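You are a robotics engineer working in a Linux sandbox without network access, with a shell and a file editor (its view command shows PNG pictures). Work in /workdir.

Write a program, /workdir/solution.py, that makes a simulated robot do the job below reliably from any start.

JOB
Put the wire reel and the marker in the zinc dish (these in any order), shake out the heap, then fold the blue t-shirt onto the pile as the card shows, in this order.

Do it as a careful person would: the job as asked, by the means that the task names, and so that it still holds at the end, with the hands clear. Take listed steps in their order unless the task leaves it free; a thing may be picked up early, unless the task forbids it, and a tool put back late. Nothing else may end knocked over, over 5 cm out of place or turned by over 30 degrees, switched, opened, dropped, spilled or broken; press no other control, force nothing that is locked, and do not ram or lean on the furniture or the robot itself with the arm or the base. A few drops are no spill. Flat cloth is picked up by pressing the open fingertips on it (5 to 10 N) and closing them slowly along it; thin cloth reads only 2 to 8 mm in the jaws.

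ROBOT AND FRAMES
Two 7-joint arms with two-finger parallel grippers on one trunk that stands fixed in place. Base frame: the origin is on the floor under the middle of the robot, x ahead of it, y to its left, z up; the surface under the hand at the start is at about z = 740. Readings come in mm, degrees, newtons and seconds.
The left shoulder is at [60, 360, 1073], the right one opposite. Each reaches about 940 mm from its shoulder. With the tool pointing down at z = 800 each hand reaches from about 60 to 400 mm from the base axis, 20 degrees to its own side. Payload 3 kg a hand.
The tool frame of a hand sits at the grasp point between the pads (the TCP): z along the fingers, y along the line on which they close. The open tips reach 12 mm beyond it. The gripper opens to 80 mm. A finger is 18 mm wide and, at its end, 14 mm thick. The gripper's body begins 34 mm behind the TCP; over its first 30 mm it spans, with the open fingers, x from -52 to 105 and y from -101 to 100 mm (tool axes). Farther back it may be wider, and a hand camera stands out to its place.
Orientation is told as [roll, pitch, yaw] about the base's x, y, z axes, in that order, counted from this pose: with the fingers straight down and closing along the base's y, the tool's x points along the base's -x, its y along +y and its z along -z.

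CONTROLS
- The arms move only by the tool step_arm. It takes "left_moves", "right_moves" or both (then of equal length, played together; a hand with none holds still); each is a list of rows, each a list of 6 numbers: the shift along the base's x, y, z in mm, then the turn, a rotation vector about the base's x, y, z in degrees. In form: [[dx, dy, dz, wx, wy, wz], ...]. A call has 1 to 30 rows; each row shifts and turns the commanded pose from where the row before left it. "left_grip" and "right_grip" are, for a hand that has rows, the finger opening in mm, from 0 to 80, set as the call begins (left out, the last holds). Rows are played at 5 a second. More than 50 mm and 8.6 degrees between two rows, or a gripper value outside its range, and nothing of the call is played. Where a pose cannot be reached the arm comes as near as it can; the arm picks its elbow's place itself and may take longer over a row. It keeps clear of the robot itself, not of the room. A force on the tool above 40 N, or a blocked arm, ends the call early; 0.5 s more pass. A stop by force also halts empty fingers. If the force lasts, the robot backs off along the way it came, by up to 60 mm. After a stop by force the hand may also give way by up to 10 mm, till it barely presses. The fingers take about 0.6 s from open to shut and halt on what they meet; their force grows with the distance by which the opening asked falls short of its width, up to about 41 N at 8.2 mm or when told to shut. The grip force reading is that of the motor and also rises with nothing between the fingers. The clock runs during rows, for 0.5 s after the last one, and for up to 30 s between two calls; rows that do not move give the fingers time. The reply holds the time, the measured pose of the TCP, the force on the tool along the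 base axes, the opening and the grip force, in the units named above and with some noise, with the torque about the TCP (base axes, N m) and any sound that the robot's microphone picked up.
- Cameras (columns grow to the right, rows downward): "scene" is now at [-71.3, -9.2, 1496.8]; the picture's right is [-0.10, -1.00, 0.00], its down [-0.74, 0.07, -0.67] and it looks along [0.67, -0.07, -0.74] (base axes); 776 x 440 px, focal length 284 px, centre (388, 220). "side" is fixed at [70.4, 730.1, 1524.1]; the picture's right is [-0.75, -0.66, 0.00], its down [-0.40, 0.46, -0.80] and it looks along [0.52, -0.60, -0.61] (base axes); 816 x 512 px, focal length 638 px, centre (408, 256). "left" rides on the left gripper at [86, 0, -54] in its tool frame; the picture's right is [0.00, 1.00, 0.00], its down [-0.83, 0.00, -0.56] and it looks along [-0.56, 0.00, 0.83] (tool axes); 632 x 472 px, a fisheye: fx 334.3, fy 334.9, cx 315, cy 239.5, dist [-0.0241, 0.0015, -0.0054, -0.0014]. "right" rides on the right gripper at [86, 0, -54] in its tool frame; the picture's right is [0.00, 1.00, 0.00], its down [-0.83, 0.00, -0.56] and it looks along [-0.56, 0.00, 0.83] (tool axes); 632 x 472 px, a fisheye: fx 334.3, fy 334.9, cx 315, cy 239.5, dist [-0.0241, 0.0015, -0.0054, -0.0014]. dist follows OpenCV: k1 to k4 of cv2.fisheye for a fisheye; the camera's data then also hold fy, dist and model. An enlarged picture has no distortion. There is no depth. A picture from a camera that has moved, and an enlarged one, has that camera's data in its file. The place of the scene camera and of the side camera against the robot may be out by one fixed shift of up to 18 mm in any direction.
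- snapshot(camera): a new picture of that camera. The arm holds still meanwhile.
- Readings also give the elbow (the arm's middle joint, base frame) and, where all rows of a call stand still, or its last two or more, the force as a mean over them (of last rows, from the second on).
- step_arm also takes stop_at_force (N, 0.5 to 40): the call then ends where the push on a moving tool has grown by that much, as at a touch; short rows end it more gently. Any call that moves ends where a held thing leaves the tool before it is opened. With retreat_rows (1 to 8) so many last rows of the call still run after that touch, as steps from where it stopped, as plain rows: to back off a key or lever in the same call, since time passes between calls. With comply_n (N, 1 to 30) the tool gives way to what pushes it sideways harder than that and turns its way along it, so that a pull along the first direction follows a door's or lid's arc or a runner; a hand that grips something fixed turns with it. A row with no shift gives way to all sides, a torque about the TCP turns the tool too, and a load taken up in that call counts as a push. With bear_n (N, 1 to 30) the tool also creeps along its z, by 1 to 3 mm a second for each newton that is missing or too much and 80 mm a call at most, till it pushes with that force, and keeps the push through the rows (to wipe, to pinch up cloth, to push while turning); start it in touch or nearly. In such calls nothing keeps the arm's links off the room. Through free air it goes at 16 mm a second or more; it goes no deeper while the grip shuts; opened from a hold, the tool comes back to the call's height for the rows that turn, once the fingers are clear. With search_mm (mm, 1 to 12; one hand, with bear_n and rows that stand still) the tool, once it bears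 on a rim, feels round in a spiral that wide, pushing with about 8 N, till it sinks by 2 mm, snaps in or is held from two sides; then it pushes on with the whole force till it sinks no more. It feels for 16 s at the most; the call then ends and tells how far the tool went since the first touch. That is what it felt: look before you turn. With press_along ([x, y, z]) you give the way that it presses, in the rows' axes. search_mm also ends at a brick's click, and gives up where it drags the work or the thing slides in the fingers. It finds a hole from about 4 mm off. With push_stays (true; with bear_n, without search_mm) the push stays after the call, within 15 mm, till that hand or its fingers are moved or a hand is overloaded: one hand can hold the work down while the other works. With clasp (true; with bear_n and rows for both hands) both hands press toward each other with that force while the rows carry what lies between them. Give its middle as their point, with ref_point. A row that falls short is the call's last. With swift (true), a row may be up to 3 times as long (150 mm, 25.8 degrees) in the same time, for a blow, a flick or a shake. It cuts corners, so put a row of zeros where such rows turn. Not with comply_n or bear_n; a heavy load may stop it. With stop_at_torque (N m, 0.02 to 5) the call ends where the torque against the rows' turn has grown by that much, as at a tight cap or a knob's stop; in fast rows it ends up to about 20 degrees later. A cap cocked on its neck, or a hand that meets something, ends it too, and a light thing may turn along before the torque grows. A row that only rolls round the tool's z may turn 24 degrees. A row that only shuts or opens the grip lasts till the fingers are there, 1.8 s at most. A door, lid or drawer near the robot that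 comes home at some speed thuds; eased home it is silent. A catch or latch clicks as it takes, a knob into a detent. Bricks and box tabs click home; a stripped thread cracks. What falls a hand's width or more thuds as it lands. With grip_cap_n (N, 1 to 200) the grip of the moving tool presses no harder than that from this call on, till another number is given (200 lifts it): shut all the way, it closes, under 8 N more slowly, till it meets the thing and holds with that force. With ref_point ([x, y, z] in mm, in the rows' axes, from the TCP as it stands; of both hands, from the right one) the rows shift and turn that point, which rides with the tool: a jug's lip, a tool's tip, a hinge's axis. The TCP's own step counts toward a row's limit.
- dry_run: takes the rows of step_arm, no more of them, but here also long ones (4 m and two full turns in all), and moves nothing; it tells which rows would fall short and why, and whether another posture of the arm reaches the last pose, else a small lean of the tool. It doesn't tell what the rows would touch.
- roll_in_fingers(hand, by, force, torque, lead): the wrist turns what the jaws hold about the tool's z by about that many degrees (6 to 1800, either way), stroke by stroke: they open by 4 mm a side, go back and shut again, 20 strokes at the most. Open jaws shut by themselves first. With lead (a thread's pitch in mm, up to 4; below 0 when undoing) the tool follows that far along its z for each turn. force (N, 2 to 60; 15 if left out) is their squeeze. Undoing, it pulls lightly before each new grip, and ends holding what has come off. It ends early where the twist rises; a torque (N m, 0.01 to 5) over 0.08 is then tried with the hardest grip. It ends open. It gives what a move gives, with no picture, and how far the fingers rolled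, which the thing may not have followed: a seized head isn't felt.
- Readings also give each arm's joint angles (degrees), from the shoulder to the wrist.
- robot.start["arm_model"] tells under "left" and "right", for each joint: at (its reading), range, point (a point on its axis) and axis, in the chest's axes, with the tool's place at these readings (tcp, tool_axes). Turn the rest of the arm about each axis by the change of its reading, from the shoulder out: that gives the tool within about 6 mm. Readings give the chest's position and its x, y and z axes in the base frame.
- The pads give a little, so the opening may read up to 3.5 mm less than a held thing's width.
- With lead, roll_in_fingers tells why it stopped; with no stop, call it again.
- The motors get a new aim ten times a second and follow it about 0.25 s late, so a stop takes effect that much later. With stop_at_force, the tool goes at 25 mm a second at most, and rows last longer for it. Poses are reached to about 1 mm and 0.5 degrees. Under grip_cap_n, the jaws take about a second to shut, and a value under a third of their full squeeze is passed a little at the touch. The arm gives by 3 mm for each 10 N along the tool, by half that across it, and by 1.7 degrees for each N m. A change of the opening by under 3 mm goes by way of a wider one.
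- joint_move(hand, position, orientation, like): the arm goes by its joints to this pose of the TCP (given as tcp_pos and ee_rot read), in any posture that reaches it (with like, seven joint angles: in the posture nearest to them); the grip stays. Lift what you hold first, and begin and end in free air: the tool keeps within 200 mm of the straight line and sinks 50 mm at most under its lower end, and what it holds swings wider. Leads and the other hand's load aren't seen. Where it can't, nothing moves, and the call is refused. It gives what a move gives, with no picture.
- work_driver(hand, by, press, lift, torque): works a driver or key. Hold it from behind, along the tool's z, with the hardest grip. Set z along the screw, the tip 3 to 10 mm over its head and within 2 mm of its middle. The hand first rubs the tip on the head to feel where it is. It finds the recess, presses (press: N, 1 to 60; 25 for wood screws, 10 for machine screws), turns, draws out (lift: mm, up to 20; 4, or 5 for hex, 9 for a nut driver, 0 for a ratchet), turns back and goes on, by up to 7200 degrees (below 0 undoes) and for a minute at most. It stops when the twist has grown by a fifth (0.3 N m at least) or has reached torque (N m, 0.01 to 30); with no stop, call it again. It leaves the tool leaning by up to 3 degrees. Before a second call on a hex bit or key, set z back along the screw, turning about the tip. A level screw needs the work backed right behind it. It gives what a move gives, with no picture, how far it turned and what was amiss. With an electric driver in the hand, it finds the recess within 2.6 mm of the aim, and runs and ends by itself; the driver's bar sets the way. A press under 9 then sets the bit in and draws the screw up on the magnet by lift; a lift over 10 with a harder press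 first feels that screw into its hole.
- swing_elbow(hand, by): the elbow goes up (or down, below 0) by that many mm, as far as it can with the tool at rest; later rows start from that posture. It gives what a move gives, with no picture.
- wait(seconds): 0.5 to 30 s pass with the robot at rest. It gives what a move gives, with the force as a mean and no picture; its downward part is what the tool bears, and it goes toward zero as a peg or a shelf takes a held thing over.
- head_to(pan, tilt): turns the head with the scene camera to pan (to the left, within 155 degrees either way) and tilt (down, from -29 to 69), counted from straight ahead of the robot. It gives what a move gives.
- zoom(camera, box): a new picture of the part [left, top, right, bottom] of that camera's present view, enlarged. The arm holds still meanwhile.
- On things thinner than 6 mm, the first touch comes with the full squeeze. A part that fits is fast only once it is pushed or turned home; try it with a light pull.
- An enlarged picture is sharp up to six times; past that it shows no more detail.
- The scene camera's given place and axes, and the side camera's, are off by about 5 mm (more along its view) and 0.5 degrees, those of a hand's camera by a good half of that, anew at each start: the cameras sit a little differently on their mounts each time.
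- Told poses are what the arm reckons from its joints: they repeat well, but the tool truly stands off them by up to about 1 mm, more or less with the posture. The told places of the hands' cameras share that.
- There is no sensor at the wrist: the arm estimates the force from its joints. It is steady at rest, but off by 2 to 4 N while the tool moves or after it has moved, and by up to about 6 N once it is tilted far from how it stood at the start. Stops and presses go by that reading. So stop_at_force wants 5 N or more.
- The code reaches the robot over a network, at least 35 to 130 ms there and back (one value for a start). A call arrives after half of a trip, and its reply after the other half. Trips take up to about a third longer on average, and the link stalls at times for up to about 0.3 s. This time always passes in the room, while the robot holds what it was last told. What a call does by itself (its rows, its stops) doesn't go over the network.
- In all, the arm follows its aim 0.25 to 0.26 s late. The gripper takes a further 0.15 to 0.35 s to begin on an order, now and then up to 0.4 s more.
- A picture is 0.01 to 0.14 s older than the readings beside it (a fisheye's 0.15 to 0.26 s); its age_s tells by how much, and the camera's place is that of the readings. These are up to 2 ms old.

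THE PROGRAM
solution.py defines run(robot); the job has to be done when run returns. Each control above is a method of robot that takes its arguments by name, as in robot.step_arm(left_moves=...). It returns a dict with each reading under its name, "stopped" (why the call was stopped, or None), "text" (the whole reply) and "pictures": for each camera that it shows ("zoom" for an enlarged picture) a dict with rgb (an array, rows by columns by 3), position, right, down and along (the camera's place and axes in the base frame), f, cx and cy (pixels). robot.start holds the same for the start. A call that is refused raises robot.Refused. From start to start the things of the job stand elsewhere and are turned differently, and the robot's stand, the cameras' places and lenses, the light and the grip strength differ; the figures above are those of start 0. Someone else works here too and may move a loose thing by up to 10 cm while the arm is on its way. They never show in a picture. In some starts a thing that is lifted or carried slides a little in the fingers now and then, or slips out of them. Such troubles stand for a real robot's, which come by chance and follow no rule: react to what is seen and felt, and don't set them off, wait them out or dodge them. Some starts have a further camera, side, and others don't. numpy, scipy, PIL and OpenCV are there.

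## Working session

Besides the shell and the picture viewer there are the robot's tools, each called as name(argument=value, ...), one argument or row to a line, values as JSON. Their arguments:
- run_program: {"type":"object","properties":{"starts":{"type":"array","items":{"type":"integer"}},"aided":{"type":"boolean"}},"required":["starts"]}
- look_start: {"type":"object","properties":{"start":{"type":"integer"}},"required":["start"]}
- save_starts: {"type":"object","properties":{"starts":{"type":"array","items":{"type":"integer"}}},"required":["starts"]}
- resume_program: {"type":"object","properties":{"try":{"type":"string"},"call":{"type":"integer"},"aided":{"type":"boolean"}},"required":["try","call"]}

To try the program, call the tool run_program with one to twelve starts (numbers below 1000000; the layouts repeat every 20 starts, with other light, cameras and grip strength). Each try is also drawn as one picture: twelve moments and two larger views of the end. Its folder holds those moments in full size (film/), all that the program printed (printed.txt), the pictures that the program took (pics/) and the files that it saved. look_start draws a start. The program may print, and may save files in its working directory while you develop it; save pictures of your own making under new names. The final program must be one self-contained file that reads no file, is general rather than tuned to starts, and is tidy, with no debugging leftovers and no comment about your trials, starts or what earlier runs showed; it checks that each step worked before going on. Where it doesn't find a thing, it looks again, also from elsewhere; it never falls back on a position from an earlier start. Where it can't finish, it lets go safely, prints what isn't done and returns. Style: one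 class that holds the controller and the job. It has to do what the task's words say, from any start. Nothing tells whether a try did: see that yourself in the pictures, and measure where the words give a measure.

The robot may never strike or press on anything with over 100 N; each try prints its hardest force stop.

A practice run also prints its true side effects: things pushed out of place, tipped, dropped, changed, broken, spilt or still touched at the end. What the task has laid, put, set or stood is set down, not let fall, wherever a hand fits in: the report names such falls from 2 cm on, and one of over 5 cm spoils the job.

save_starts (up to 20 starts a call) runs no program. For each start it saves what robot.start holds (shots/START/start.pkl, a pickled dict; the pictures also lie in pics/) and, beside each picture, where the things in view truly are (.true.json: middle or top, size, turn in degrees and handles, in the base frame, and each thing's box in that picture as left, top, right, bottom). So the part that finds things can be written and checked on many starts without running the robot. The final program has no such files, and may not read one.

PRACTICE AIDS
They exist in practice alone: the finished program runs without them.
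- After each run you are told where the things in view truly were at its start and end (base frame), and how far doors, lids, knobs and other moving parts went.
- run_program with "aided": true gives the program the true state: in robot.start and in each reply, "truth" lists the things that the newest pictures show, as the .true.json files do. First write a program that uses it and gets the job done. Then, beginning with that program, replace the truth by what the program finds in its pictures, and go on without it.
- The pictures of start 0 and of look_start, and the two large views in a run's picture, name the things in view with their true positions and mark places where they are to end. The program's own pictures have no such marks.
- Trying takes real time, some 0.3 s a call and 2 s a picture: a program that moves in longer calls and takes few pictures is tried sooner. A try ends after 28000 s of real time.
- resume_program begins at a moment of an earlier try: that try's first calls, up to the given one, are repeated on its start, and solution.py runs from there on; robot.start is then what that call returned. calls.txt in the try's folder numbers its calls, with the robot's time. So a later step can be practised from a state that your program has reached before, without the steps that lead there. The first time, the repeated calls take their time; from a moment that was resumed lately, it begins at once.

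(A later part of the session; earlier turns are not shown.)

```bash
cd /workdir/dev; cat p/b_motion.py; cd ../runs; grep -H -A3 "   packet" 029_start*/log.txt 028_start*/log.txt | cut -c1-230 | grep -v "^--" | head -90
```

```text
class Job:
    """The controller and the job."""

    def __init__(self, robot):
        self.robot = robot
        self.now = dict(robot.start)
        self.began = time.monotonic()
        self.overview = None  # the pictures of the table, if nothing has moved since they were taken
        self.colours = None  # the top view in which the shirt was last looked for
        self.lane = 0.  # y of the strip of table in which the shirt is worked on
        self.taken = GRID[..., 0] < TABLE_EDGE  # cells in which the shirt is not looked for
        self.pile = None  # middle, size and bearing of the pile

    # ---- moving ----

    def call(self, name, **arguments):
        reply = getattr(self.robot, name)(**arguments)
        self.now.update(reply)
        if name != 'snapshot':
            self.overview = None
        return reply

    def pose(self, hand):
        position = np.array(self.now[hand + '_tcp_pos'], float)
        turn = Rotation.from_euler('xyz', self.now[hand + '_ee_rot'], degrees=True)
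        fingers = turn.apply([0, 0, -1])
        lean = unit(fingers[:2]) * np.degrees(np.arccos(np.clip(-fingers[2], -1, 1)))
        yaw = bearing((attitude([0, 0, 0, 0, *lean]).inv() * turn).apply([1, 0, 0]))
        outward = bearing(position - SHOULDER[hand])
        return np.r_[position, outward + wrap(yaw - outward), lean]

    def opening(self, hand):
        return self.now[hand + '_gripper_width']

    @staticmethod
    def strain(hand, position, leans):
        """For each lean (x, y) of the tool at a position, by how much the wrist is too far from the shoulder or too near it."""
        angles = np.linalg.norm(leans, axis=1) + 1e-9
        fingers = np.c_[leans * (np.sin(np.radians(angles)) / angles)[:, None], -np.cos(np.radians(angles))]
        flange = position - 210 * fingers - SHOULDER[hand]
        span = np.hypot((flange * fingers).sum(1), np.linalg.norm(np.cross(flange, fingers), axis=1) - 88)
        return np.maximum(0, np.maximum(span - np.interp(angles, [0, MAX_TABLE_LEAN], [680, 706]), 238 - span))

    def lean_needed(self, hand, position):
        """The least lean away from the shoulder (toward it, if negative) that leaves the wrist well in reach."""
        leans = np.array(sorted(range(-40, 111, 2), key=abs), float)
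        return leans[self.strain(hand, position, np.outer(leans, unit((position - SHOULDER[hand])[:2]))).argmin()]

    def aim(self, hand, point, z, yaw=None, lean=None):
        """A pose at a point of the table's map and a height, leaning as asked or as the reach needs."""
        position = np.r_[point[:2], z]
        if lean is None:
            lean = self.lean_needed(hand, position)
        if np.ndim(lean) == 0:
            lean = lean * unit((position - SHOULDER[hand])[:2])
        return np.r_[position, self.pose(hand)[3] if yaw is None else yaw, lean]

    def raised(self, hand, by):
        return self.pose(hand) + [0, 0, by, 0, 0, 0]

    def move(self, paths, step=100., grip=None, pause=0, **options):
        """Takes each hand through its poses in rows of at most step mm. Tells whether it went all the way."""
        paths = {hand: np.vstack([self.pose(hand), poses]) for hand, poses in paths.items()}
        if not {'bear_n', 'stop_at_force'} & set(options):
            options['swift'] = True
        turn_step = 22. if 'swift' in options else 7.5
        rows = {hand: [] for hand in paths}
        for leg in range(max(map(len, paths.values())) - 1):
            ends = {hand: path[np.minimum([leg, leg + 1], len(path) - 1)] for hand, path in paths.items()}
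            count = max(max(np.linalg.norm((b - a)[:3]) / step, np.linalg.norm((b - a)[3:]) / turn_step) for a, b in ends.values())
            for hand, (a, b) in ends.items():
                poses = np.linspace(a, b, max(1, int(np.ceil(count))) + 1)
                rows[hand] += [[*(q - p)[:3], *(attitude(q) * attitude(p).inv()).as_rotvec(degrees=True)] for p, q in zip(poses, poses[1:])]
        for hand in paths:
            rows[hand] = np.array(rows[hand] + [[0] * 6] * pause).tolist()
            width = grip.get(hand) if isinstance(grip, dict) else grip
            if width is not None:
                options[hand + '_grip'] = width
        for first in range(0, max(map(len, rows.values())), 30):
            if self.call('step_arm', **{hand + '_moves': rows[hand][first:first + 30] for hand in paths}, **options)['stopped']:
                return False
        return all(np.linalg.norm((self.pose(hand) - path[-1])[:3]) < 25 for hand, path in paths.items())

    def repose(self, hand, pose, joints):
        """Takes a hand to a pose through free air, with the arm in the posture nearest to some joint angles."""
        try:
            self.call('joint_move', hand=hand, position=pose[:3].tolist(), like=joints,
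                      orientation=attitude(pose).as_euler('xyz', degrees=True).tolist())
        except self.robot.Refused:
            P('   refused')
            self.move({hand: [pose]})

    def mind_elbow(self, hand):
        """Brings an elbow that has drifted toward the other arm back over the line from the shoulder to the hand."""
        pose = self.pose(hand)
        outward = bearing(pose[:3] - SHOULDER[hand])
        if (self.now[hand + '_elbow'] - SHOULDER[hand])[:2] @ heading(outward - 90 * SIDE[hand]) > 130:
            P('   elbow', hand, self.now[hand + '_elbow'])
            self.repose(hand, pose, [-SIDE[hand] * outward, 15, 0, 135, 0, 30, SIDE[hand] * (pose[3] - outward)])

    def carry(self, paths, step=100., **options):
        """A move during which the shirt has to stay in the hands that hold it."""
        holding = [hand for hand in HANDS if self.holds([hand])]
        if holding:
            self.move(paths, step, **options)
        if not (holding and self.holds(holding)):
            raise Failed('the shirt slipped out of the fingers')
        if any(np.linalg.norm((self.pose(hand) - path[-1])[:3]) > 35 for hand, path in paths.items()):
            raise Failed('a hand did not get through with the shirt')

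    def stand(self, hands, rows=1, grip=None, **options):
        """Rows without a shift, for the fingers or for bearing down."""
        for hand in hands:
            options[hand + '_moves'] = [[0] * 6] * rows
            if grip is not None:
                options[hand + '_grip'] = grip
        return self.call('step_arm', **options)

    def rest(self):
        """Brings both hands to where their cameras overlook the table."""
        goals = {hand: self.aim(hand, (330, self.lane + 210 * SIDE[hand]), 1400, 0, 0) for hand in HANDS}
        if any(np.abs(self.pose(hand) - goals[hand]).max() > 8 or self.opening(hand) < 75 for hand in HANDS):
            self.move({hand: [self.raised(hand, max(0, 880 - self.pose(hand)[2])), goals[hand]] for hand in HANDS}, 140, 80, pause=1)
        for hand in HANDS:
            if np.abs(np.subtract(self.now[hand + '_joint angles'], REST_JOINTS)).max() > 35:
                self.repose(hand, goals[hand], REST_JOINTS)

    # ---- seeing ----

    def snapshot(self, camera):
        return self.call('snapshot', camera=camera)['pictures'][camera]

    @staticmethod
    def top_view(pictures, z=TABLE + 3):
        """The table from above: its colours, and each cell's blueness from 0 (bare wood) to 1 (the shirts)."""
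        points = at_height(GRID, z)
        colours, blueness, total = 0, 0, 1e-12
        for picture in pictures:
            seen, weight = sample(picture, points)
            blue = tint(seen, 2)
            on_table = (weight > 0.5) & (GRID[..., 0] > 260) & (np.abs(GRID[..., 1] + 100) < 600)
            wood, shirt = np.percentile(blue[on_table] if on_table.any() else blue, [25, 97])
            blue = (blue - wood) / max(shirt - wood, 0.6)
            weight = weight * (1000 / np.linalg.norm(points - picture['position'], axis=-1)) ** 12
            colours, blueness, total = colours + seen * weight[..., None], blueness + blue * weight, total + weight
        return (colours / total[..., None]).astype(np.float32), blueness / total

    def overlook(self):
        """The hands' pictures of the whole table."""
        self.rest()
        if not self.overview:
            self.overview = [self.snapshot(hand) for hand in HANDS]
        return self.overview

    def peek(self, hand, point, z, yaw=0.):
        """A picture from close above a point, in which the fingers do not hide it."""
        self.move({hand: [self.aim(hand, point[:2] + (86 - 0.3 * (z + 54 - TABLE)) * heading(yaw), z, yaw)]}, 140, pause=1)
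        return self.snapshot(hand)

    def search(self, what, finder):
        """What a finder makes of the hands' pictures, taken from further places till it finds something."""
        for point in (None, (480, -380), (600, 50), (650, -560)):
            found = finder(self.overlook() if point is None else [self.peek('right', np.array(point), 1220)])
            if found is not None:
                return found
        raise Unseen(f'the {what} was not found')

    def look(self, z=TABLE + 3):
        """The cells that the shirt covers, off the pile."""
        def shirt_in(pictures):
            self.colours, blueness = self.top_view(pictures, z)
            cloth = ndimage.binary_opening((blueness > 0.7) & ~self.taken & ~pile, iterations=2)
            return ndimage.binary_fill_holes(blobs(cloth)[0]) if area(cloth) > 15e3 else None

        pile = region(box(self.pile[0], self.pile[1] + 40, self.pile[2]))
        return self.search('shirt', shirt_in)

    # ---- handling cloth ----

    @staticmethod
    def tip_drop(pose, opening):
        """How far the lowest corner of the fingertips is under the TCP."""
        corners = [(x, y * (opening / 2 + 10), -12) for x in (-9, 9) for y in (-1, 1)]
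        return -attitude(pose).apply(corners)[:, 2].min()

    @staticmethod
    def yaw_for(hand, point, closing, near=None):
        """Of the two yaws that close the fingers along a bearing, the one that suits the wrist or is nearer to a given one."""
        if near is None:
            near = 0.6 * bearing(point[:2] - SHOULDER[hand][:2]) - 12 * SIDE[hand]
        return near + wrap(closing + 90 - near, 180)

    def level_pose(self, hand, point, z, yaw):
        """The pose nearest to a yaw and to upright that reaches a point with both fingertips at the same height."""
        turns, leans = (grid.ravel() for grid in np.mgrid[-90:91:10, -34:23:2])
        vectors = (leans * heading(yaw + turns)).T
        best = np.argmin(np.abs(turns) / 3 + np.abs(leans) / 2 + 3 * self.strain(hand, np.r_[point, z], vectors))
        return np.r_[point, z, yaw + turns[best], vectors[best]]

    def press(self, poses, opening, surface):
        """Sets the open fingertips of each hand down on a surface and bears on them."""
        afar = [hand for hand, pose in poses.items() if np.linalg.norm((self.pose(hand) - pose)[:3]) > 50]
        if afar:
            self.move({hand: [self.aim(hand, poses[hand], surface + 150, poses[hand][3])] for hand in afar}, 140, opening)
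        for hand in afar:
            self.mind_elbow(hand)
        for pose in poses.values():
            pose[2] = surface + self.tip_drop(pose, opening) + 6
        self.move({hand: [pose + [0, 0, 30, 0, 0, 0], pose] for hand, pose in poses.items()}, 100, opening, pause=0 if afar else 1)
        for _ in range(3):
            self.stand(poses, 3, bear_n=7)
            if all(self.now[hand + '_wrist_force'][2] > 2.5 for hand in poses):
                return

    def pinch(self, spots, opening=40, least=2., surface=TABLE):
        """Pinches up the cloth at a spot (point, yaw, way into the cloth) for each hand. Tells whether all of them hold some."""
        missing = list(spots)
        for tries in range(3):
            self.press({hand: self.level_pose(hand, in_reach(hand, point + 8 * tries * way), surface + 17, yaw)
                        for hand, (point, yaw, way) in spots.items() if hand in missing}, opening + 6 * tries, surface)
            if self.stand(missing, 1, 0, bear_n=7)['stopped']:
                self.stand(missing, 1, 0)
            missing = [hand for hand in missing if not self.holds([hand], least if tries < 2 else 1.2)]
            if not missing:
                return True
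        self.let_go(spots)
        return False

    def scoop(self, edges, angle):
        """Takes all layers of a thick fold at a point of its edge for each hand; angle is the bearing out of the cloth.

        One finger pins the layers while the other comes along the table and pushes them up against it."""
        def pose(hand, depth, opening):
            lean = np.degrees(np.arcsin(8 / (opening + 14)))
            point = edges[hand] + (opening / 2 - depth + 0.2 * lean) * heading(angle)
            return np.r_[point, TABLE + 17, angle - 90 * SIDE[hand], -lean * heading(angle) - [0, SIDE[hand] * apart]]

        missing, apart = list(edges), max(0, 215 - np.linalg.norm(edges['left'] - edges['right'])) / 6
        for depth in 42, 54:
            self.press({hand: pose(hand, depth, depth + 12) for hand in missing}, depth + 12, TABLE + 2)
            if self.stand(missing, 1, 0, bear_n=7)['stopped']:
                self.stand(missing, 1, 0)
            missing = [hand for hand in missing if not self.holds([hand], 5.5)]
            if not missing:
                break
        return self.holds(edges, 2.5)

    def holds(self, hands, least=0.8):
        return all(least < self.opening(hand) < 27 for hand in hands)

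    def let_go(self, hands, opening=40):
        """Opens the fingers and draws them out of the cloth."""
        self.stand(hands, 1, opening)
        self.move({hand: [self.aim(hand, self.pose(hand), self.pose(hand)[2] + 90)] for hand in hands})

    def slip_off(self, hands, onward, opening=18, by=28):
        """Lets go of an edge that trails from the fingers, going on the same way so that it falls flat."""
        self.stand(hands, 1, opening)
        poses = {hand: self.pose(hand) for hand in hands}
        self.move({hand: [np.r_[self.aim(hand, pose[:2] + by * onward, pose[2] + up)[:5], pose[5]] for up in (10, 90)] for hand, pose in poses.items()},
                  45, opening + 18)
029_start40/log.txt:   packet [74, 337] [-88, 333] [132, 132, 130, 130, 128, 128, 128, 130, 130, 0] [-126, -132, -136, -138, -140, -144, -144, -146, -146, 0]
029_start40/log.txt-#205 t312.6|4016 press<scoop 5  l:507,53,892 F0,2,-2 w53.9 r[0,0,-92] q[42,15,-7,129,3,37,-60] r:495,-109,893 F1,0,-1 w53.9 r[0,0,87] q[30,9,0,137,0,34,-57]
029_start40/log.txt-#206 t314.3|4044 press<scoop 2  l:507,52,766 F0,1,1 w53.9 r[-6,-9,-92] q[33,32,1,125,24,25,-81] r:496,-110,766 F1,-1,0 w53.9 r[7,-9,87] q[21,28,8,133,21,22,-79]
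029_start40/log.txt-#207 t315.5|4081 press<scoop 3  l:506,51,759 F0,2,3 w53.9 r[-6,-9,-92] q[33,33,1,125,24,25,-81] r:495,-108,759 F0,-1,2 w53.9 r[7,-9,87] q[21,29,8,133,21,21,-79]
029_start42/log.txt:   packet [64, 327] [-96, 327] [112, 124, 126, 124, 126, 124, 120, 120, 118, 0] [-136, -142, -146, -148, -152, -152, -152, -154, -152, 0]
029_start42/log.txt-#193 t287.0|3845 press<scoop 5  l:502,78,895 F1,0,1 w53.6 r[0,0,-90] q[34,12,-1,132,0,36,-57] r:505,-79,894 F-1,0,2 w54.0 r[1,0,92] q[44,13,-11,131,5,37,-63]
029_start42/log.txt-#194 t288.7|3869 press<scoop 2  l:505,81,764 F-1,0,-2 w53.6 r[-7,-9,-88] q[22,31,9,129,18,23,-75] r:508,-82,764 F0,0,2 w54.0 r[6,-9,90] q[31,31,0,128,27,24,-84]
029_start42/log.txt-#195 t289.9|3893 press<scoop 3  l:504,80,758 F-3,2,8 w53.2 r[-7,-9,-88] q[22,32,9,128,18,22,-75] r:508,-81,761 F2,-2,4 w54.0 r[6,-9,90] q[31,31,0,128,27,24,-84]
029_start43/log.txt:   packet [71, 333] [-81, 329] [140, 136, 138, 130, 126, 126, 128, 126, 126, 0] [-132, -130, -130, -134, -134, -134, -136, -138, -136, 0]
029_start43/log.txt-#171 t268.9|3378 press<scoop 5  l:506,54,894 F-1,-1,1 w53.6 r[0,0,-90] q[37,14,-2,129,1,37,-56] r:504,-96,895 F0,-2,0 w54.0 r[0,0,91] q[26,11,5,134,-2,36,-59]
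029_start43/log.txt-#172 t269.9|3386 press<scoop 2  l:507,58,765 F-1,-1,1 w53.6 r[-7,-10,-88] q[25,32,8,126,21,24,-77] r:504,-97,763 F0,-1,0 w54.0 r[6,-11,90] q[15,31,13,131,16,21,-79]
029_start43/log.txt-#173 t271.2|3409 press<scoop 3  l:506,56,758 F-1,0,4 w53.6 r[-7,-10,-88] q[25,33,8,126,21,23,-77] r:504,-96,759 F0,-3,4 w54.0 r[6,-11,90] q[15,31,13,130,16,21,-79]
029_start47/log.txt:   packet [74, 329] [-78, 331] [136, 126, 130, 128, 128, 128, 128, 130, 128, 0] [-122, -124, -128, -128, -130, -130, -132, -132, -130, 0]
029_start47/log.txt-#199 t316.1|4065 press<scoop 5  l:500,68,894 F-1,-2,1 w53.9 r[0,0,-90] q[33,13,1,131,0,36,-56] r:503,-82,893 F0,0,3 w54.0 r[0,0,90] q[34,12,-2,132,0,36,-58]
029_start47/log.txt-#200 t318.0|4104 press<scoop 2  l:502,70,764 F-1,-1,0 w53.9 r[-7,-11,-89] q[21,31,11,129,20,22,-78] r:505,-83,764 F0,2,3 w54.0 r[6,-10,89] q[22,31,8,129,22,22,-80]
029_start47/log.txt-#201 t319.2|4135 press<scoop 3  l:503,69,759 F-1,0,6 w53.9 r[-7,-11,-89] q[21,32,11,128,20,22,-78] r:505,-84,760 F0,0,4 w54.0 r[7,-10,89] q[22,31,8,129,22,22,-80]
029_start48/log.txt:   packet [75, 339] [-77, 339] [128, 138, 134, 128, 128, 130, 130, 132, 132, 0] [-140, -140, -140, -136, -134, -136, -136, -132, -130, 0]
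029_start48/log.txt-#238 t370.0|5237 press<scoop 5  l:514,89,893 F-2,0,2 w53.9 r[0,0,-90] q[20,13,11,131,-4,36,-57] r:515,-61,894 F-1,-2,2 w53.9 r[0,0,90] q[24,15,10,128,-4,37,-54]
029_start48/log.txt-#239 t371.0|5257 press<scoop 2  l:518,91,764 F0,-1,2 w53.9 r[-7,-11,-89] q[11,32,17,128,10,22,-73] r:517,-63,764 F-1,0,1 w54.2 r[7,-10,89] q[15,34,16,125,9,23,-70]
029_start48/log.txt-#240 t372.2|5306 press<scoop 3  l:518,90,760 F-1,-1,4 w53.9 r[-7,-11,-89] q[11,33,16,128,10,22,-73] r:518,-62,760 F1,-1,4 w54.2 r[7,-10,89] q[15,34,16,125,9,23,-70]
029_start51/log.txt:   packet [71, 316] [-81, 335] [134, 142, 146, 142, 140, 140, 128, 128, 24, 0] [-144, -142, -142, -140, -140, -138, -138, -134, -128, 0]
029_start51/log.txt-#210 t329.2|4345 press<scoop 5  l:484,60,892 F2,-1,-1 w53.6 r[0,0,-92] q[35,12,0,133,0,36,-57] r:500,-92,892 F-3,0,-1 w54.0 r[0,0,88] q[46,11,-14,134,5,35,-60]
029_start51/log.txt-#211 t330.2|4346 press<scoop 2  l:484,58,849 F0,-2,0 w53.6 r[-3,-4,-92] q[30,18,4,133,7,30,-64] r:498,-91,849 F-3,-1,-1 w54.0 r[3,-4,88] q[41,17,-10,134,16,31,-71]
029_start51/log.txt-     ! the left forearm leant on something, up to 12 N / stopped in row 2 (right hand): the arm was blocked; the commanded pose is now the measured one
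029_start52/log.txt:   packet [54, 352] [-98, 346] [106, 124, 130, 126, 114, 114, 112, 110, 106, 52] [-134, -142, -142, -148, -148, -150, -152, -154, -156, -60]
029_start52/log.txt-#183 t300.9|3776 press<scoop 5  l:538,61,895 F0,0,1 w54.0 r[0,0,-87] q[12,19,20,124,-11,40,-48] r:540,-89,894 F-2,0,4 w54.0 r[0,0,93] q[47,17,-18,126,7,39,-69]
029_start52/log.txt-#184 t302.7|3800 press<scoop 2  l:538,64,763 F0,1,2 w54.0 r[-7,-11,-86] q[5,37,23,122,-2,24,-61] r:540,-91,763 F-1,1,3 w54.0 r[6,-10,92] q[32,33,-4,123,31,28,-92]
029_start52/log.txt-#185 t304.0|3823 press<scoop 3  l:538,63,761 F0,1,2 w54.0 r[-7,-11,-86] q[5,38,23,122,-2,24,-60] r:540,-90,760 F-2,0,5 w54.0 r[6,-10,92] q[32,34,-4,122,31,28,-92]
029_start53/log.txt:   packet [77, 341] [-81, 341] [134, 126, 130, 130, 134, 132, 134, 134, 138, 0] [-136, -138, -138, -138, -138, -136, -138, -138, -138, 0]
029_start53/log.txt-#268 t426.3|5856 press<scoop 5  l:503,63,894 F-2,-1,3 w54.0 r[0,0,-91] q[29,13,4,130,-2,37,-56] r:500,-91,895 F-1,2,1 w54.0 r[0,0,89] q[42,11,-10,134,3,36,-60]
029_start53/log.txt-#269 t428.0|5877 press<scoop 2  l:505,66,764 F0,1,2 w54.0 r[-7,-10,-90] q[19,32,12,128,14,22,-74] r:502,-96,764 F-1,2,0 w54.0 r[7,-10,88] q[29,30,2,130,28,24,-84]
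029_start53/log.txt-#270 t429.2|5898 press<scoop 3  l:505,66,761 F0,1,4 w54.0 r[-7,-10,-90] q[19,32,12,128,14,22,-74] r:501,-95,759 F-2,0,5 w54.0 r[7,-10,88] q[29,30,2,130,28,23,-85]
029_start55/log.txt:   packet [69, 317] [-83, 324] [114, 124, 124, 124, 126, 128, 126, 128, 24, 0] [-126, -138, -140, -140, -140, -140, -138, -142, -134, 0]
029_start55/log.txt-#222 t350.8|4354 press<scoop 5  l:468,63,893 F1,-1,3 w53.8 r[0,0,-89] q[26,9,10,137,-2,34,-51] r:479,-88,893 F0,0,0 w53.5 r[0,0,91] q[51,9,-17,138,4,34,-61]
029_start55/log.txt-#223 t352.6|4381 press<scoop 2  l:470,64,766 F2,-3,3 w53.8 r[-7,-10,-88] q[17,29,17,134,14,19,-71] r:480,-89,766 F-1,0,0 w53.5 r[6,-11,91] q[36,28,-2,133,36,23,-92]
029_start55/log.txt-#224 t353.8|4411 press<scoop 3  l:469,64,763 F2,-3,4 w53.8 r[-7,-10,-88] q[17,30,17,134,14,18,-71] r:480,-88,758 F0,0,3 w53.8 r[7,-11,91] q[35,29,-2,132,37,23,-93]
029_start57/log.txt:   packet [74, 323] [-86, 324] [118, 124, 118, 122, 124, 128, 132, 130, 96, 0] [-134, -136, -140, -144, -144, -146, -142, -138, -130, 0]
029_start57/log.txt-#248 t383.4|5291 press<scoop 5  l:495,96,893 F-1,1,-1 w54.0 r[0,0,-88] q[31,10,0,136,0,35,-58] r:501,-64,892 F1,-2,3 w54.0 r[0,0,92] q[48,14,-14,131,6,37,-62]
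029_start57/log.txt-#249 t384.4|5292 press<scoop 2  l:496,95,846 F3,1,0 w54.0 r[-4,-4,-88] q[27,17,4,135,9,30,-66] r:501,-61,848 F-2,0,3 w54.0 r[3,-4,92] q[44,20,-10,130,16,32,-71]
029_start57/log.txt-     ! the left forearm leant on something, up to 11 N / stopped in row 2 (right hand): the arm was blocked; the commanded pose is now the measured one
028_start25/log.txt:   packet [70, 335] [-84, 330] [138, 138, 132, 132, 126, 128, 128, 130, 124, 0] [-136, -136, -132, -134, -136, -140, -142, -142, -140, 0]
028_start25/log.txt-#211 t327.2|4058 press<scoop 5  l:504,58,892 F0,0,0 w54.0 r[0,0,-91] q[33,14,1,130,0,36,-57] r:496,-95,893 F-1,2,0 w54.0 r[0,0,88] q[31,10,0,135,0,34,-58]
028_start25/log.txt-#212 t328.9|4078 press<scoop 2  l:503,57,766 F0,0,0 w54.0 r[-6,-10,-91] q[23,32,10,127,17,23,-76] r:495,-96,766 F0,1,0 w54.0 r[7,-10,88] q[22,29,8,132,22,22,-81]
028_start25/log.txt-#213 t330.1|4099 press<scoop 3  l:503,56,759 F2,-1,4 w54.0 r[-6,-10,-91] q[23,33,10,126,17,22,-76] r:495,-95,760 F0,-1,4 w54.0 r[7,-10,88] q[22,30,8,132,22,21,-81]
028_start26/log.txt:   packet [72, 327] [-80, 330] [132, 130, 132, 132, 134, 132, 130, 126, 114, 0] [-130, -130, -132, -132, -134, -134, -136, -136, -132, 0]
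028_start26/log.txt-#194 t277.5|3197 press<scoop 5  l:502,69,893 F-1,-1,1 w53.8 r[0,1,-91] q[29,13,5,131,-2,37,-56] r:506,-81,894 F0,-1,1 w53.7 r[0,0,90] q[44,13,-12,132,5,36,-61]
028_start26/log.txt-#195 t279.2|3224 press<scoop 2  l:506,71,764 F0,0,0 w53.8 r[-6,-11,-90] q[18,32,13,128,16,22,-76] r:507,-83,764 F1,-2,1 w53.7 r[7,-11,89] q[30,31,1,128,30,24,-86]
028_start26/log.txt-#196 t280.3|3248 press<scoop 3  l:504,70,758 F1,3,6 w53.7 r[-6,-11,-90] q[18,33,13,128,16,21,-76] r:507,-82,762 F2,-2,3 w53.6 r[7,-11,89] q[30,31,1,128,30,24,-86]
028_start29/log.txt:   packet [70, 320] [-82, 324] [120, 126, 132, 128, 126, 128, 124, 128, 82, 0] [-136, -134, -138, -140, -138, -138, -138, -134, -122, 0]
028_start29/log.txt-#274 t415.0|4970 press<scoop 5  l:483,48,894 F1,1,1 w53.7 r[0,0,-92] q[35,12,1,132,-1,36,-55] r:482,-101,894 F-1,0,0 w54.0 r[0,0,89] q[32,8,0,138,0,34,-57]
028_start29/log.txt-#275 t416.8|4986 press<scoop 2  l:486,52,764 F-1,2,-1 w53.7 r[-6,-10,-91] q[25,31,10,129,20,21,-77] r:484,-101,764 F0,-1,0 w54.0 r[7,-11,87] q[20,28,10,134,24,20,-82]
028_start29/log.txt-#276 t417.9|5000 press<scoop 3  l:485,50,758 F-1,3,5 w54.0 r[-6,-10,-91] q[25,32,10,129,20,21,-77] r:484,-100,759 F0,-2,5 w54.0 r[7,-11,87] q[20,29,10,134,24,20,-82]
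028_start30/log.txt:   packet [77, 334] [-89, 336] [142, 140, 134, 128, 132, 132, 132, 134, 132, 0] [-142, -138, -138, -138, -142, -144, -146, -142, -144, 0]
028_start30/log.txt-#189 t283.9|3168 press<scoop 5  l:526,70,894 F0,-1,-1 w54.1 r[0,0,-92] q[34,16,-2,127,1,38,-60] r:525,-94,894 F-1,-2,3 w53.6 r[0,0,89] q[23,14,7,130,-2,37,-58]
028_start30/log.txt-#190 t284.9|3179 press<scoop 2  l:526,72,764 F-2,1,0 w54.1 r[-6,-8,-91] q[26,33,5,124,18,26,-77] r:527,-96,764 F0,0,2 w53.6 r[7,-8,88] q[15,32,12,126,10,24,-72]
028_start30/log.txt-#191 t286.1|3204 press<scoop 3  l:527,71,757 F-3,2,8 w53.8 r[-6,-8,-91] q[26,34,5,123,18,26,-77] r:527,-95,760 F-2,-2,3 w53.6 r[7,-8,88] q[16,33,12,126,10,24,-71]
028_start32/log.txt:   packet [57, 355] [-109, 344] [98, 126, 136, 136, 128, 126, 112, 112, 110, 96] [-118, -144, -146, -148, -154, -158, -160, -164, -158, -68]
028_start32/log.txt-#234 t368.0|4530 press<scoop 5  l:538,56,894 F-1,-2,-1 w53.5 r[0,0,-91] q[31,18,1,123,0,39,-59] r:526,-106,894 F0,3,-1 w53.5 r[0,0,89] q[39,13,-10,131,4,37,-63]
028_start32/log.txt-#235 t369.0|4539 press<scoop 2  l:541,59,764 F0,-1,0 w53.5 r[-7,-8,-90] q[22,35,8,120,12,28,-72] r:527,-110,764 F1,2,0 w53.5 r[6,-9,88] q[29,31,-1,127,26,26,-85]
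028_start32/log.txt-#236 t370.1|4560 press<scoop 3  l:540,58,758 F-2,2,9 w53.4 r[-6,-8,-90] q[23,36,8,120,12,26,-72] r:527,-108,759 F2,0,7 w53.9 r[7,-8,88] q[29,32,-1,126,26,26,-85]
028_start33/log.txt:   packet [64, 337] [-90, 339] [108, 130, 126, 130, 126, 120, 122, 122, 124, 0] [-120, -124, -128, -132, -136, -142, -146, -150, -146, 0]
028_start33/log.txt-#212 t330.2|4003 press<scoop 5  l:493,58,892 F-2,0,1 w53.4 r[0,0,-91] q[33,13,2,132,0,36,-56] r:493,-97,892 F0,1,1 w53.8 r[0,0,89] q[28,10,3,136,0,34,-58]
028_start33/log.txt-#213 t332.0|4023 press<scoop 2  l:494,57,765 F-1,0,2 w53.4 r[-6,-10,-90] q[22,31,11,129,17,22,-75] r:494,-96,766 F0,1,0 w53.8 r[7,-10,88] q[18,29,11,132,19,21,-78]
028_start33/log.txt-#214 t333.3|4043 press<scoop 3  l:494,56,762 F-2,1,2 w53.4 r[-6,-10,-90] q[22,32,11,128,17,22,-75] r:493,-95,760 F0,1,3 w53.8 r[7,-10,88] q[18,30,12,132,19,20,-78]
028_start34/log.txt:   packet [92, 347] [-102, 338] [126, 144, 142, 146, 146, 144, 144, 140, 138, 0] [-132, -136, -138, -142, -144, -148, -150, -150, -144, 0]
028_start34/log.txt-#246 t379.4|4409 press<scoop 5  l:514,78,892 F2,0,2 w53.5 r[0,0,-91] q[42,14,-10,130,4,36,-62] r:501,-115,892 F0,1,0 w54.0 r[0,0,89] q[35,10,-6,136,2,34,-62]
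028_start34/log.txt-#247 t380.5|4423 press<scoop 2  l:514,78,765 F0,0,1 w53.5 r[-7,-4,-91] q[37,32,-5,125,20,29,-76] r:501,-115,765 F0,1,1 w54.1 r[7,-3,89] q[29,29,0,131,15,25,-74]
028_start34/log.txt-#248 t381.7|4449 press<scoop 3  l:513,78,761 F1,0,2 w53.5 r[-7,-4,-91] q[37,32,-5,125,20,28,-76] r:501,-115,761 F0,1,3 w54.1 r[7,-3,89] q[29,29,0,131,15,25,-74]
028_start36/log.txt:   packet [77, 334] [-89, 331] [140, 138, 132, 130, 128, 132, 132, 132, 134, 0] [-132, -138, -140, -144, -144, -146, -144, -144, -140, 0]
028_start36/log.txt-#185 t265.8|3203 press<scoop 5  l:509,44,893 F0,2,1 w54.1 r[0,0,-92] q[30,15,5,128,-2,37,-55] r:502,-121,892 F1,1,0 w54.1 r[0,0,88] q[25,9,4,137,-1,34,-59]
028_start36/log.txt-#186 t266.7|3212 press<scoop 2  l:510,44,765 F-3,3,2 w54.1 r[-6,-8,-92] q[22,34,11,124,10,25,-70] r:501,-122,766 F0,0,1 w54.1 r[7,-8,87] q[17,28,10,133,16,22,-77]
028_start36/log.txt-#187 t267.9|3236 press<scoop 3  l:510,43,761 F-1,1,2 w54.1 r[-6,-8,-92] q[22,34,11,124,10,25,-70] r:501,-121,759 F0,-1,3 w54.1 r[7,-8,87] q[17,30,10,133,16,21,-77]
028_start38/log.txt:   packet [93, 339] [-105, 326] [116, 140, 136, 132, 136, 138, 140, 140, 140, 0] [-132, -140, -142, -146, -150, -150, -152, -154, -116, 0]
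028_start38/log.txt-#230 t348.5|3659 press<scoop 5  l:508,108,893 F0,0,2 w53.4 r[0,0,-89] q[32,11,-3,134,1,35,-60] r:498,-88,895 F-2,0,4 w53.8 r[1,0,92] q[50,12,-18,133,6,36,-64]
028_start38/log.txt-#231 t350.4|3684 press<scoop 3  l:509,110,763 F1,0,2 w53.4 r[-6,-3,-89] q[26,30,2,129,11,26,-70] r:500,-90,764 F0,0,3 w53.8 r[6,-3,91] q[42,31,-10,128,24,27,-79]
028_start38/log.txt-#232 t351.6|3705 press<scoop 3  l:509,110,759 F1,0,2 w53.4 r[-7,-3,-89] q[26,30,3,129,11,25,-71] r:500,-90,761 F-1,-1,3 w54.2 r[6,-3,91] q[42,31,-10,128,24,27,-79]
028_start39/log.txt:   packet [72, 328] [-80, 336] [130, 126, 128, 132, 134, 132, 126, 124, 114, 0] [-124, -128, -126, -128, -130, -132, -134, -136, -134, 0]
028_start39/log.txt-#226 t332.1|4197 press<scoop 5  l:497,72,894 F-1,0,1 w53.4 r[0,0,-91] q[27,12,6,132,-3,36,-56] r:503,-80,894 F-2,1,2 w54.1 r[0,0,89] q[46,13,-14,132,5,36,-60]
028_start39/log.txt-#227 t333.2|4211 press<scoop 2  l:501,74,764 F-1,0,0 w53.8 r[-6,-11,-90] q[16,31,14,129,14,21,-76] r:505,-80,764 F-1,2,2 w54.1 r[7,-10,88] q[32,31,0,128,31,25,-85]
028_start39/log.txt-#228 t334.4|4235 press<scoop 3  l:501,73,759 F0,2,5 w53.8 r[-7,-11,-90] q[16,32,14,129,14,21,-76] r:504,-79,761 F-1,1,3 w54.1 r[7,-10,88] q[32,31,0,128,31,24,-85]
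```

```bash
cd /workdir/runs; grep -n -B14 -A6 "FAILED" 029_start41/log.txt | cut -c1-220 | head -80; cd ../dev; sed -n 80,359p p/a_head.py
```

```text
257-#179 t256.7|3682 slip_off<draw_in 3  l:373,63,855 F1,2,2 w36.1 r[0,0,0] q[8,7,34,150,-9,24,50]
258-#180 t258.7|3694 rest<overlook 6  l:330,210,1400 F1,0,0 w80.0 r[0,0,0] q[7,-34,12,100,7,113,20] r:330,-210,1401 F0,0,1 w79.6 r[0,0,0] q[-4,-36,17,100,10,114,15]
259-#181 t0.0|3696 overlook<search snapshot left
260-     shirt 844,56,751 847,-24,747 410,-65,771 440,89,760 248,10,746 top 797 open 0.43
261-#182 t0.0|3698 overlook<search snapshot right
262-   strip [68, 118, 122, 114, 108, 106, 112, 114, 114, 114, 112, 110, 108, 108, 112] [-116, -120, -122, -128, -128, -128, -126, -126, -124, -118, -114, -114, -108, -100, -96]
263-   strip [68, 118, 122, 112, 108, 106, 112, 114, 114, 114, 114, 110, 108, 108, 112] [-116, -120, -122, -128, -128, -128, -126, -126, -124, -118, -114, -114, -108, -100, -96]
264-   hem [111, 661] [-103, 667] -12.0
265-#183 t262.0|3703 press<pinch 6  l:829,110,895 F1,0,2 w33.8 r[-3,-9,0] q[11,56,11,61,-11,54,22] r:834,-105,893 F-1,0,0 w34.5 r[4,-11,-1] q[8,57,16,61,-17,52,26]
266-#184 t264.0|3718 press<pinch 3  l:829,109,762 F0,2,0 w33.8 r[0,-14,0] q[15,68,6,61,-15,39,27] r:833,-106,762 F0,-1,1 w34.5 r[0,-14,0] q[12,70,11,57,-21,41,29]
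267-#185 t265.2|3737 press<pinch 3  l:831,108,758 F-1,2,6 w33.8 r[0,-14,0] q[15,69,6,60,-15,39,26] r:836,-106,759 F-1,-1,4 w34.3 r[0,-14,0] q[12,71,11,56,-20,41,29]
268-#186 t267.0|3767 pinch<turn_over 1  l:830,108,758 F-1,1,7 w4.0 r[0,-14,0] q[14,69,6,60,-15,39,26] r:836,-105,758 F-1,0,6 w2.0 r[0,-14,0] q[13,71,11,55,-21,42,29]
269-#187 t268.6|3794 carry<turn_over 16  l:769,106,897 F-1,0,6 w3.9 r[-1,-3,0] q[12,47,11,75,-10,56,24] r:773,-106,899 F-3,1,6 w0.0 r[1,-3,0] q[9,48,16,74,-14,56,27]
270-     ! stopped in row 5 (right hand): the held thing left the tool; the commanded pose is now the measured one
271:FAILED the shirt slipped out of the fingers
272-#188 t270.8|3832 recover<fold_shirt 4  l:453,161,844 F1,2,1 w3.9 r[0,1,0] q[11,9,15,148,-6,24,31]
273-#189 t274.0|3862 let_go<recover 1  l:452,161,844 F1,2,2 w80.0 r[0,0,0] q[11,9,15,149,-6,24,31]
274-#190 t274.8|3863 let_go<recover 1  l:452,161,934 F1,2,1 w80.0 r[0,0,0] q[10,-6,17,148,3,38,24]
275-#191 t276.3|3864 shake_out<fold_shirt head_to 
276-#192 t279.2|3868 rest<overlook 7  l:330,210,1400 F1,0,1 w80.0 r[0,0,0] q[11,-34,10,100,6,113,21] r:330,-209,1400 F-1,-1,1 w80.0 r[0,0,0] q[3,-35,14,100,9,113,18]
277-#193 t0.0|3870 overlook<search snapshot left

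def attitude(pose):
    return Rotation.from_rotvec([pose[5], -pose[4], 0], degrees=True) * Rotation.from_euler('z', pose[3], degrees=True)


def project(picture, points):
    """Pixels of points in a picture; NaN where they are out of view."""
    offset = np.asarray(points, float) - picture['position']
    x, y, z = (offset @ np.asarray(picture[axis], float) for axis in ('right', 'down', 'along'))
    radius = np.hypot(x, y) + 1e-9
    angle = np.arctan2(radius, z)
    if 'dist' in picture:
        spread = angle * np.polyval([*picture['dist'][::-1], 1], angle ** 2)
    else:
        spread = np.tan(angle)
    column = picture['cx'] + picture['f'] * spread * x / radius
    row = picture['cy'] + picture.get('fy', picture['f']) * spread * y / radius
    rows, columns = picture['rgb'].shape[:2]
    seen = (angle < 1.02) & (column >= 0) & (column <= columns - 1) & (row >= 0) & (row <= rows - 1)
    return np.where(seen[..., None], np.stack([column, row], -1), np.nan)


def sample(picture, points):
    """Colours of a grid of points, and how far to trust each: not at all out of view or behind the open fingers."""
    pixels = np.nan_to_num(project(picture, points), nan=-9).astype(np.float32)
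    rows, columns = picture['rgb'].shape[:2]
    margin = np.minimum(pixels, [columns, rows] - pixels).min(-1)
    if 'dist' in picture:
        across, down = np.moveaxis(pixels - [picture['cx'], picture['cy']], -1, 0)
        between = np.minimum(0.31 * picture['f'] - np.abs(across), 0.58 * picture['f'] - down)
        margin = np.minimum(margin, np.maximum(0.24 * picture['f'] - down, between))
    colours = cv2.remap(picture['rgb'], pixels[..., 0], pixels[..., 1], cv2.INTER_LINEAR)
    return colours.astype(np.float32), np.clip(margin / 20, 0, 1)


def at_height(points, z):
    return np.concatenate([points, np.full(points.shape[:-1] + (1,), z)], -1)


def tint(colours, channel, blur=1.):
    """Log ratio of the green (1) or blue (2) channel to the red one."""
    colours = cv2.GaussianBlur(colours, (0, 0), blur) + 3
    return np.log(colours[..., channel] / colours[..., 0])


def to_cells(points):
    return (np.asarray(points, float) - CORNER) / CELL


def lookup(field, points):
    return ndimage.map_coordinates(field, np.moveaxis(to_cells(points), -1, 0), order=1, mode='nearest')


def region(polygon):
    """The map's cells inside a polygon."""
    mask = np.zeros(GRID.shape[:2], np.uint8)
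    cv2.fillPoly(mask, [np.round(to_cells(polygon)[:, ::-1] * 8).astype(np.int32)], 1, shift=3)
    return mask > 0


def area(mask):
    return mask.sum() * CELL ** 2


def depth_inside(mask):
    """Distance of every cell from the mask's edge, negative outside."""
    inside, outside = (cv2.distanceTransform(m.astype(np.uint8), cv2.DIST_L2, 5) for m in (mask, ~mask))
    return CELL * np.where(mask, inside - 0.5, 0.5 - outside)


def blobs(mask):
    """The connected parts of a mask, largest first."""
    labels, count = ndimage.label(mask)
    sizes = np.bincount(labels.ravel())[1:]
    return [labels == k + 1 for k in np.argsort(-sizes)[:6]]


def resample(polygon, step):
    """Evenly spaced points round a closed polygon."""
    ring = np.r_[polygon, polygon[:1]]
    along = np.r_[0, np.cumsum(np.linalg.norm(np.diff(ring, axis=0), axis=1))]
    marks = np.linspace(0, along[-1], max(8, int(along[-1] / step)), endpoint=False)
    return np.stack([np.interp(marks, along, ring[:, k]) for k in (0, 1)], 1)


def outline(mask, step=5.):
    """Points round a mask, anticlockwise."""
    contours = cv2.findContours(mask.astype(np.uint8), cv2.RETR_EXTERNAL, cv2.CHAIN_APPROX_NONE)[0]
    points = max(contours, key=len)[:, 0, ::-1] * CELL + CORNER
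    points = resample(ndimage.gaussian_filter1d(points, 1.5, axis=0, mode='wrap'), step)
    return points if cv2.contourArea(points.astype(np.float32), True) > 0 else points[::-1]


def rectangle(mask):
    """Middle, size (long side first) and bearing of the long side of the smallest rectangle round a mask."""
    middle, size, angle = cv2.minAreaRect(outline(mask, 2.5).astype(np.float32))
    return np.array(middle), np.sort(size)[::-1], wrap(angle + 90 * (size[0] < size[1]), 180)


def box(middle, size, angle):
    """The corners of a rectangle."""
    return middle + np.array([(1, 1), (-1, 1), (-1, -1), (1, -1)]) * size / 2 @ [heading(angle), heading(angle + 90)]


def place(frame, points):
    """Table places of shirt places (u, v). A frame is x, y of the neck and the bearing from there to the hem."""
    return frame[:2] + np.asarray(points, float) @ [heading(frame[2] + 90), heading(frame[2])]


def unplace(frame, points):
    return (np.asarray(points, float) - frame[:2]) @ np.transpose([heading(frame[2] + 90), heading(frame[2])])


def side_view(picture, top, width=210.):
    """Cloth that hangs from a point, seen on the upright plane through it: points, cloth mask, mask of what is in view."""
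    across = heading(bearing(top - picture['position']) + 90)
    heights, offsets = np.meshgrid(np.arange(top[2] + 30, TABLE - 120, -3.), np.arange(-width, width, 3.), indexing='ij')
    points = np.dstack([top[:2] + offsets[..., None] * across, heights])
    colours, weight = sample(picture, points)
    seen = ndimage.binary_erosion(weight > 0, iterations=2, border_value=1)
    blue, bright = tint(colours, 2, 0.8), colours.mean(-1)
    core = seen & (np.abs(offsets) < width - 130) & (bright < np.percentile(bright[seen], 70))
    if core.sum() < 50:
        return points, np.zeros_like(seen), seen
    cloth, room = np.percentile(blue[core], 90), np.percentile(blue[seen], 25)
    darkness = np.log((np.median(bright[seen & (blue < room + 0.1)]) + 3) / (bright + 3))
    mask = seen & ((blue - room) / max(cloth - room, 0.4) + 0.45 * np.clip(darkness, -1, 0.8) > 0.6) & (bright < 205)
    parts = blobs(ndimage.binary_opening(mask)) or [mask]
    mask = max(parts, key=lambda part: (part & core).sum())
    return points, ndimage.binary_fill_holes(mask), seen


def lowest(points, mask, seen):
    """The lowest point of hanging cloth."""
    rows = np.flatnonzero(mask.any(1))[-3:]
    if not len(rows):
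        raise Failed('the hanging shirt is not in sight')
    return points[rows][mask[rows]].mean(0)


def print_mask(colours, cloth):
    """Where the light print shows on the dark cloth."""
    red = cv2.GaussianBlur(colours[..., 0], (0, 0), 1.)
    around = ndimage.median_filter(red[::4, ::4], 9).repeat(4, 0).repeat(4, 1)[:red.shape[0], :red.shape[1]]
    return ndimage.binary_erosion(cloth, iterations=5) & (red > 1.5 * around + 8)


def fit_collar(mask):
    """The frame in which the neck and shoulders of a flat shirt fit the mask's outline best, and how far off they are on average."""
    depth, edge, rim = depth_inside(mask), outline(mask, 15.), resample(SHIRT, 8.)
    rim = rim[rim[:, 1] < 66]

    def misses(frame):
        points = place(frame, rim)
        return np.where(points[:, 0] > TABLE_EDGE + 8, lookup(depth, points), 25.)

    # First guesses put the middle of the neck at each point of the edge in turn.
    angles = bearing((np.roll(edge, -9, 0) - np.roll(edge, 9, 0)).T) + 90
    guesses = [np.r_[point - HALF_SHIRT[0, 1] * heading(angle), angle] for point, angle in zip(edge, angles)]
    guesses.sort(key=lambda frame: np.minimum(np.abs(misses(frame)), 30).mean())
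    best = min((optimize.least_squares(misses, guess, loss='cauchy', f_scale=5., x_scale=[1, 1, 0.2], max_nfev=30)
                for guess in guesses[:12]), key=lambda result: result.cost)
    return best.x, np.minimum(np.abs(best.fun), 30).mean()


def free_sleeve(mask):
    """For a shirt that lies doubled between a shoulder and the hem: the hand at its blunter end, and the far corner next to that."""
    edge = outline(mask)
    ends = edge[[edge[:, 1].argmax(), edge[:, 1].argmin()]]
    hand = HANDS[np.argmax([(np.linalg.norm(GRID[mask] - end, axis=1) < 130).sum() for end in ends])]
    bend = wrap(bearing((np.roll(edge, -8, 0) - edge).T) - bearing((edge - np.roll(edge, 8, 0)).T))
    depth = (edge[:, 0] - edge[:, 0].min()) * (edge[:, 0] < FARTHEST)
    corners = edge[(bend == ndimage.maximum_filter1d(bend, 15, mode='wrap')) & (bend > 50) & (depth > 0.65 * depth.max())]
    return hand, max(corners, key=lambda corner: corner[1] * SIDE[hand], default=edge[depth.argmax()])


def extent(mask, frame, first, last):
    """How far the cloth reaches to the left and to the right (u), for each 10 mm between two v."""
    spots = np.stack(np.meshgrid(np.arange(-300, 301, 2.), np.arange(first, last, 10.)), -1)
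    covered = np.where(lookup(mask.astype(float), place(frame, spots)) > 0.5, spots[..., 0], 0)
    return np.array([covered.max(1), covered.min(1)])


def far_edge(mask, frame, across):
    """How far the cloth reaches toward the hem (v) at some u."""
    spots = unplace(frame, GRID[mask])
    return np.array([spots[np.abs(spots[:, 0] - u) < 12, 1].max(initial=0) for u in across])


def crossings(blueness, frame, starts, way):
    """For lines that run one way from places (u, v): after how many mm the cloth gives way to bare table; NaN where that is hidden."""
    steps = np.arange(0, 220, 2.)
    inner, outer = (lookup(blueness, place(frame, starts[:, None] + np.outer(steps + by, way))) for by in (-8, 8))
    return np.array([steps[row].mean() if row.any() else np.nan for row in (inner > 0.7) & (outer < 0.3)])


def outermost(mask, frame, hand, slant, first, last):
    """The place (u, v) between two v where the outline reaches farthest out on a hand's side, counting v in by slant."""
    spots = unplace(frame, outline(mask))
    return spots[np.argmax(spots @ [SIDE[hand], slant] - 1e3 * ((spots[:, 1] < first) | (spots[:, 1] > last)))]


def inward(mask, point):
    """The direction from a point at the cloth's edge into the cloth."""
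    near = mask & (np.linalg.norm(GRID - point, axis=-1) < 70)
    return unit(GRID[near].mean(0) - point) if near.any() else np.zeros(2)


def find_dish(blueness):
    """Middle and bearing of the long side of the grey rectangle that stands out best from the wood, or None."""
    grey = np.interp(blueness, [0.08, 0.25, 0.7, 0.85], [0, 1, 1, 0])
    grey[ndimage.binary_dilation(blueness < -0.5, iterations=4)] = 0.8
    offsets = np.stack(np.mgrid[-56:57, -56:57], -1) * CELL
    in_reach = (np.linalg.norm(GRID - SHOULDER['right'][:2], axis=-1) < 860) & (np.abs(GRID[..., 0] - 575) < 265)
    best = (0.45, None)
    for angle in range(0, 180, 5):
        beyond = (np.abs(offsets @ np.transpose([heading(angle), heading(angle + 90)])) - DISH_SIZE / 2 - 4).max(-1)
        inside, ring = (beyond <= 0) & (beyond > -40), (beyond > 0) & (beyond < 22)
        score = cv2.filter2D(grey.astype(np.float32), -1, inside / inside.sum() - ring / ring.sum()) * in_reach
        best = max(best, (score.max(), (GRID[np.unravel_index(score.argmax(), score.shape)], angle)), key=lambda entry: entry[0])
    return best[1]


def find_pile(blueness):
    """The rectangle round the blue patch that is most like a folded shirt, or None."""
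    parts = [ndimage.binary_fill_holes(part) for part in blobs(ndimage.binary_opening((blueness > 0.7) & (GRID[..., 0] > TABLE_EDGE), iterations=3))]
    fits = [(np.abs(rectangle(part)[1] / PILE_SIZE - 1).sum() + 2 * abs(area(part) / PILE_SIZE.prod() - 0.95), rectangle(part)) for part in parts]
    return min([fit for fit in fits if fit[0] < 0.7], key=lambda fit: fit[0], default=(0, None))[1]


def fault_on_pile(colours, blueness, pile):
    """What a top view shows to be wrong with the shirt on the pile, or None."""
    middle, size, angle = pile
    parts = blobs(ndimage.binary_opening((blueness > 0.7) & region(box(middle, size + 160, angle)), iterations=2))
    if not parts:
        return 'the shirt is not seen on the pile'
    mask, frame = ndimage.binary_fill_holes(parts[0]), np.r_[middle, angle]
    printed, sides = unplace(frame, GRID[print_mask(colours, mask)]), np.abs(extent(mask, frame, -140, 150))
    P('   on pile', np.abs(unplace(frame, outline(mask))).max(0) - size[::-1] / 2, rectangle(mask)[1] - size, sides.max(1) - np.percentile(sides, 60, axis=1), len(printed))
    if len(printed) < 500 or abs(np.median(printed[:, 0])) > EDGE_TOLERANCE:
        return 'the print does not show in the middle'
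    if (np.abs(unplace(frame, outline(mask))) - size[::-1] / 2).max() > EDGE_TOLERANCE:
        return 'the shirt hangs over an edge of the pile'
    if (rectangle(mask)[1] - size).max() > EDGE_TOLERANCE + 3:
        return 'the shirt is folded too large'
    if (sides.max(1) - np.percentile(sides, 60, axis=1)).max() > STICK_OUT:
        return 'a corner of the shirt sticks out'
    return None


def find_thing(name, colours, blueness):
    """Middle of a loose thing in a top view, and size and bearing of its largest coloured face; or None."""
    size, _, hue, _ = THINGS[name]
    wood = (np.abs(blueness) < 0.12) & (colours.min(-1) > 10)
    if not wood.any():
        return None
    green, blue = (tint(colours, channel, 0.6) for channel in (1, 2))
    chroma = np.stack([green, blue - green], -1)
    chroma -= np.median(chroma[wood], 0)
    strength, off_hue = chroma @ heading(hue), np.abs(chroma @ heading(hue + 90))
    vivid = (strength > 0.24) & (off_hue < 0.38 * strength) & (GRID[..., 0] > TABLE_EDGE) & (GRID[..., 1] < 480)
    fits = []
    for part in blobs(ndimage.binary_opening(ndimage.binary_closing(vivid, iterations=3), iterations=2)):
        peak = np.percentile(strength[part], 75)
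        strong = (part | vivid) & (strength > 0.45 * peak)
        face = ndimage.binary_closing(part & strong, iterations=3)
        if face.sum() > 50:
            middle, seen, angle = rectangle(face)
            whole = GRID[face | ndimage.binary_opening(strong) & (np.linalg.norm(GRID - middle, axis=-1) < 0.9 * size[1])]
            middle = np.array(cv2.minAreaRect(whole.astype(np.float32))[0])
            fits.append((np.abs(seen - size).sum() / 40 + 0.35 / peak, (middle, seen, angle)))
    return min([fit for fit in fits if fit[0] < 2], key=lambda fit: fit[0], default=(0, None))[1]


def meet(rays):
    """The point nearest to some rays (origin, point on it), and its largest distance from them."""
    planes = [np.eye(3) - np.outer(unit(point - origin), unit(point - origin)) for origin, point in rays]
    nearest = np.linalg.lstsq(sum(planes), sum(plane @ ray[0] for plane, ray in zip(planes, rays)), rcond=None)[0]
    return nearest, max(np.linalg.norm(plane @ (nearest - ray[0])) for plane, ray in zip(planes, rays))
```

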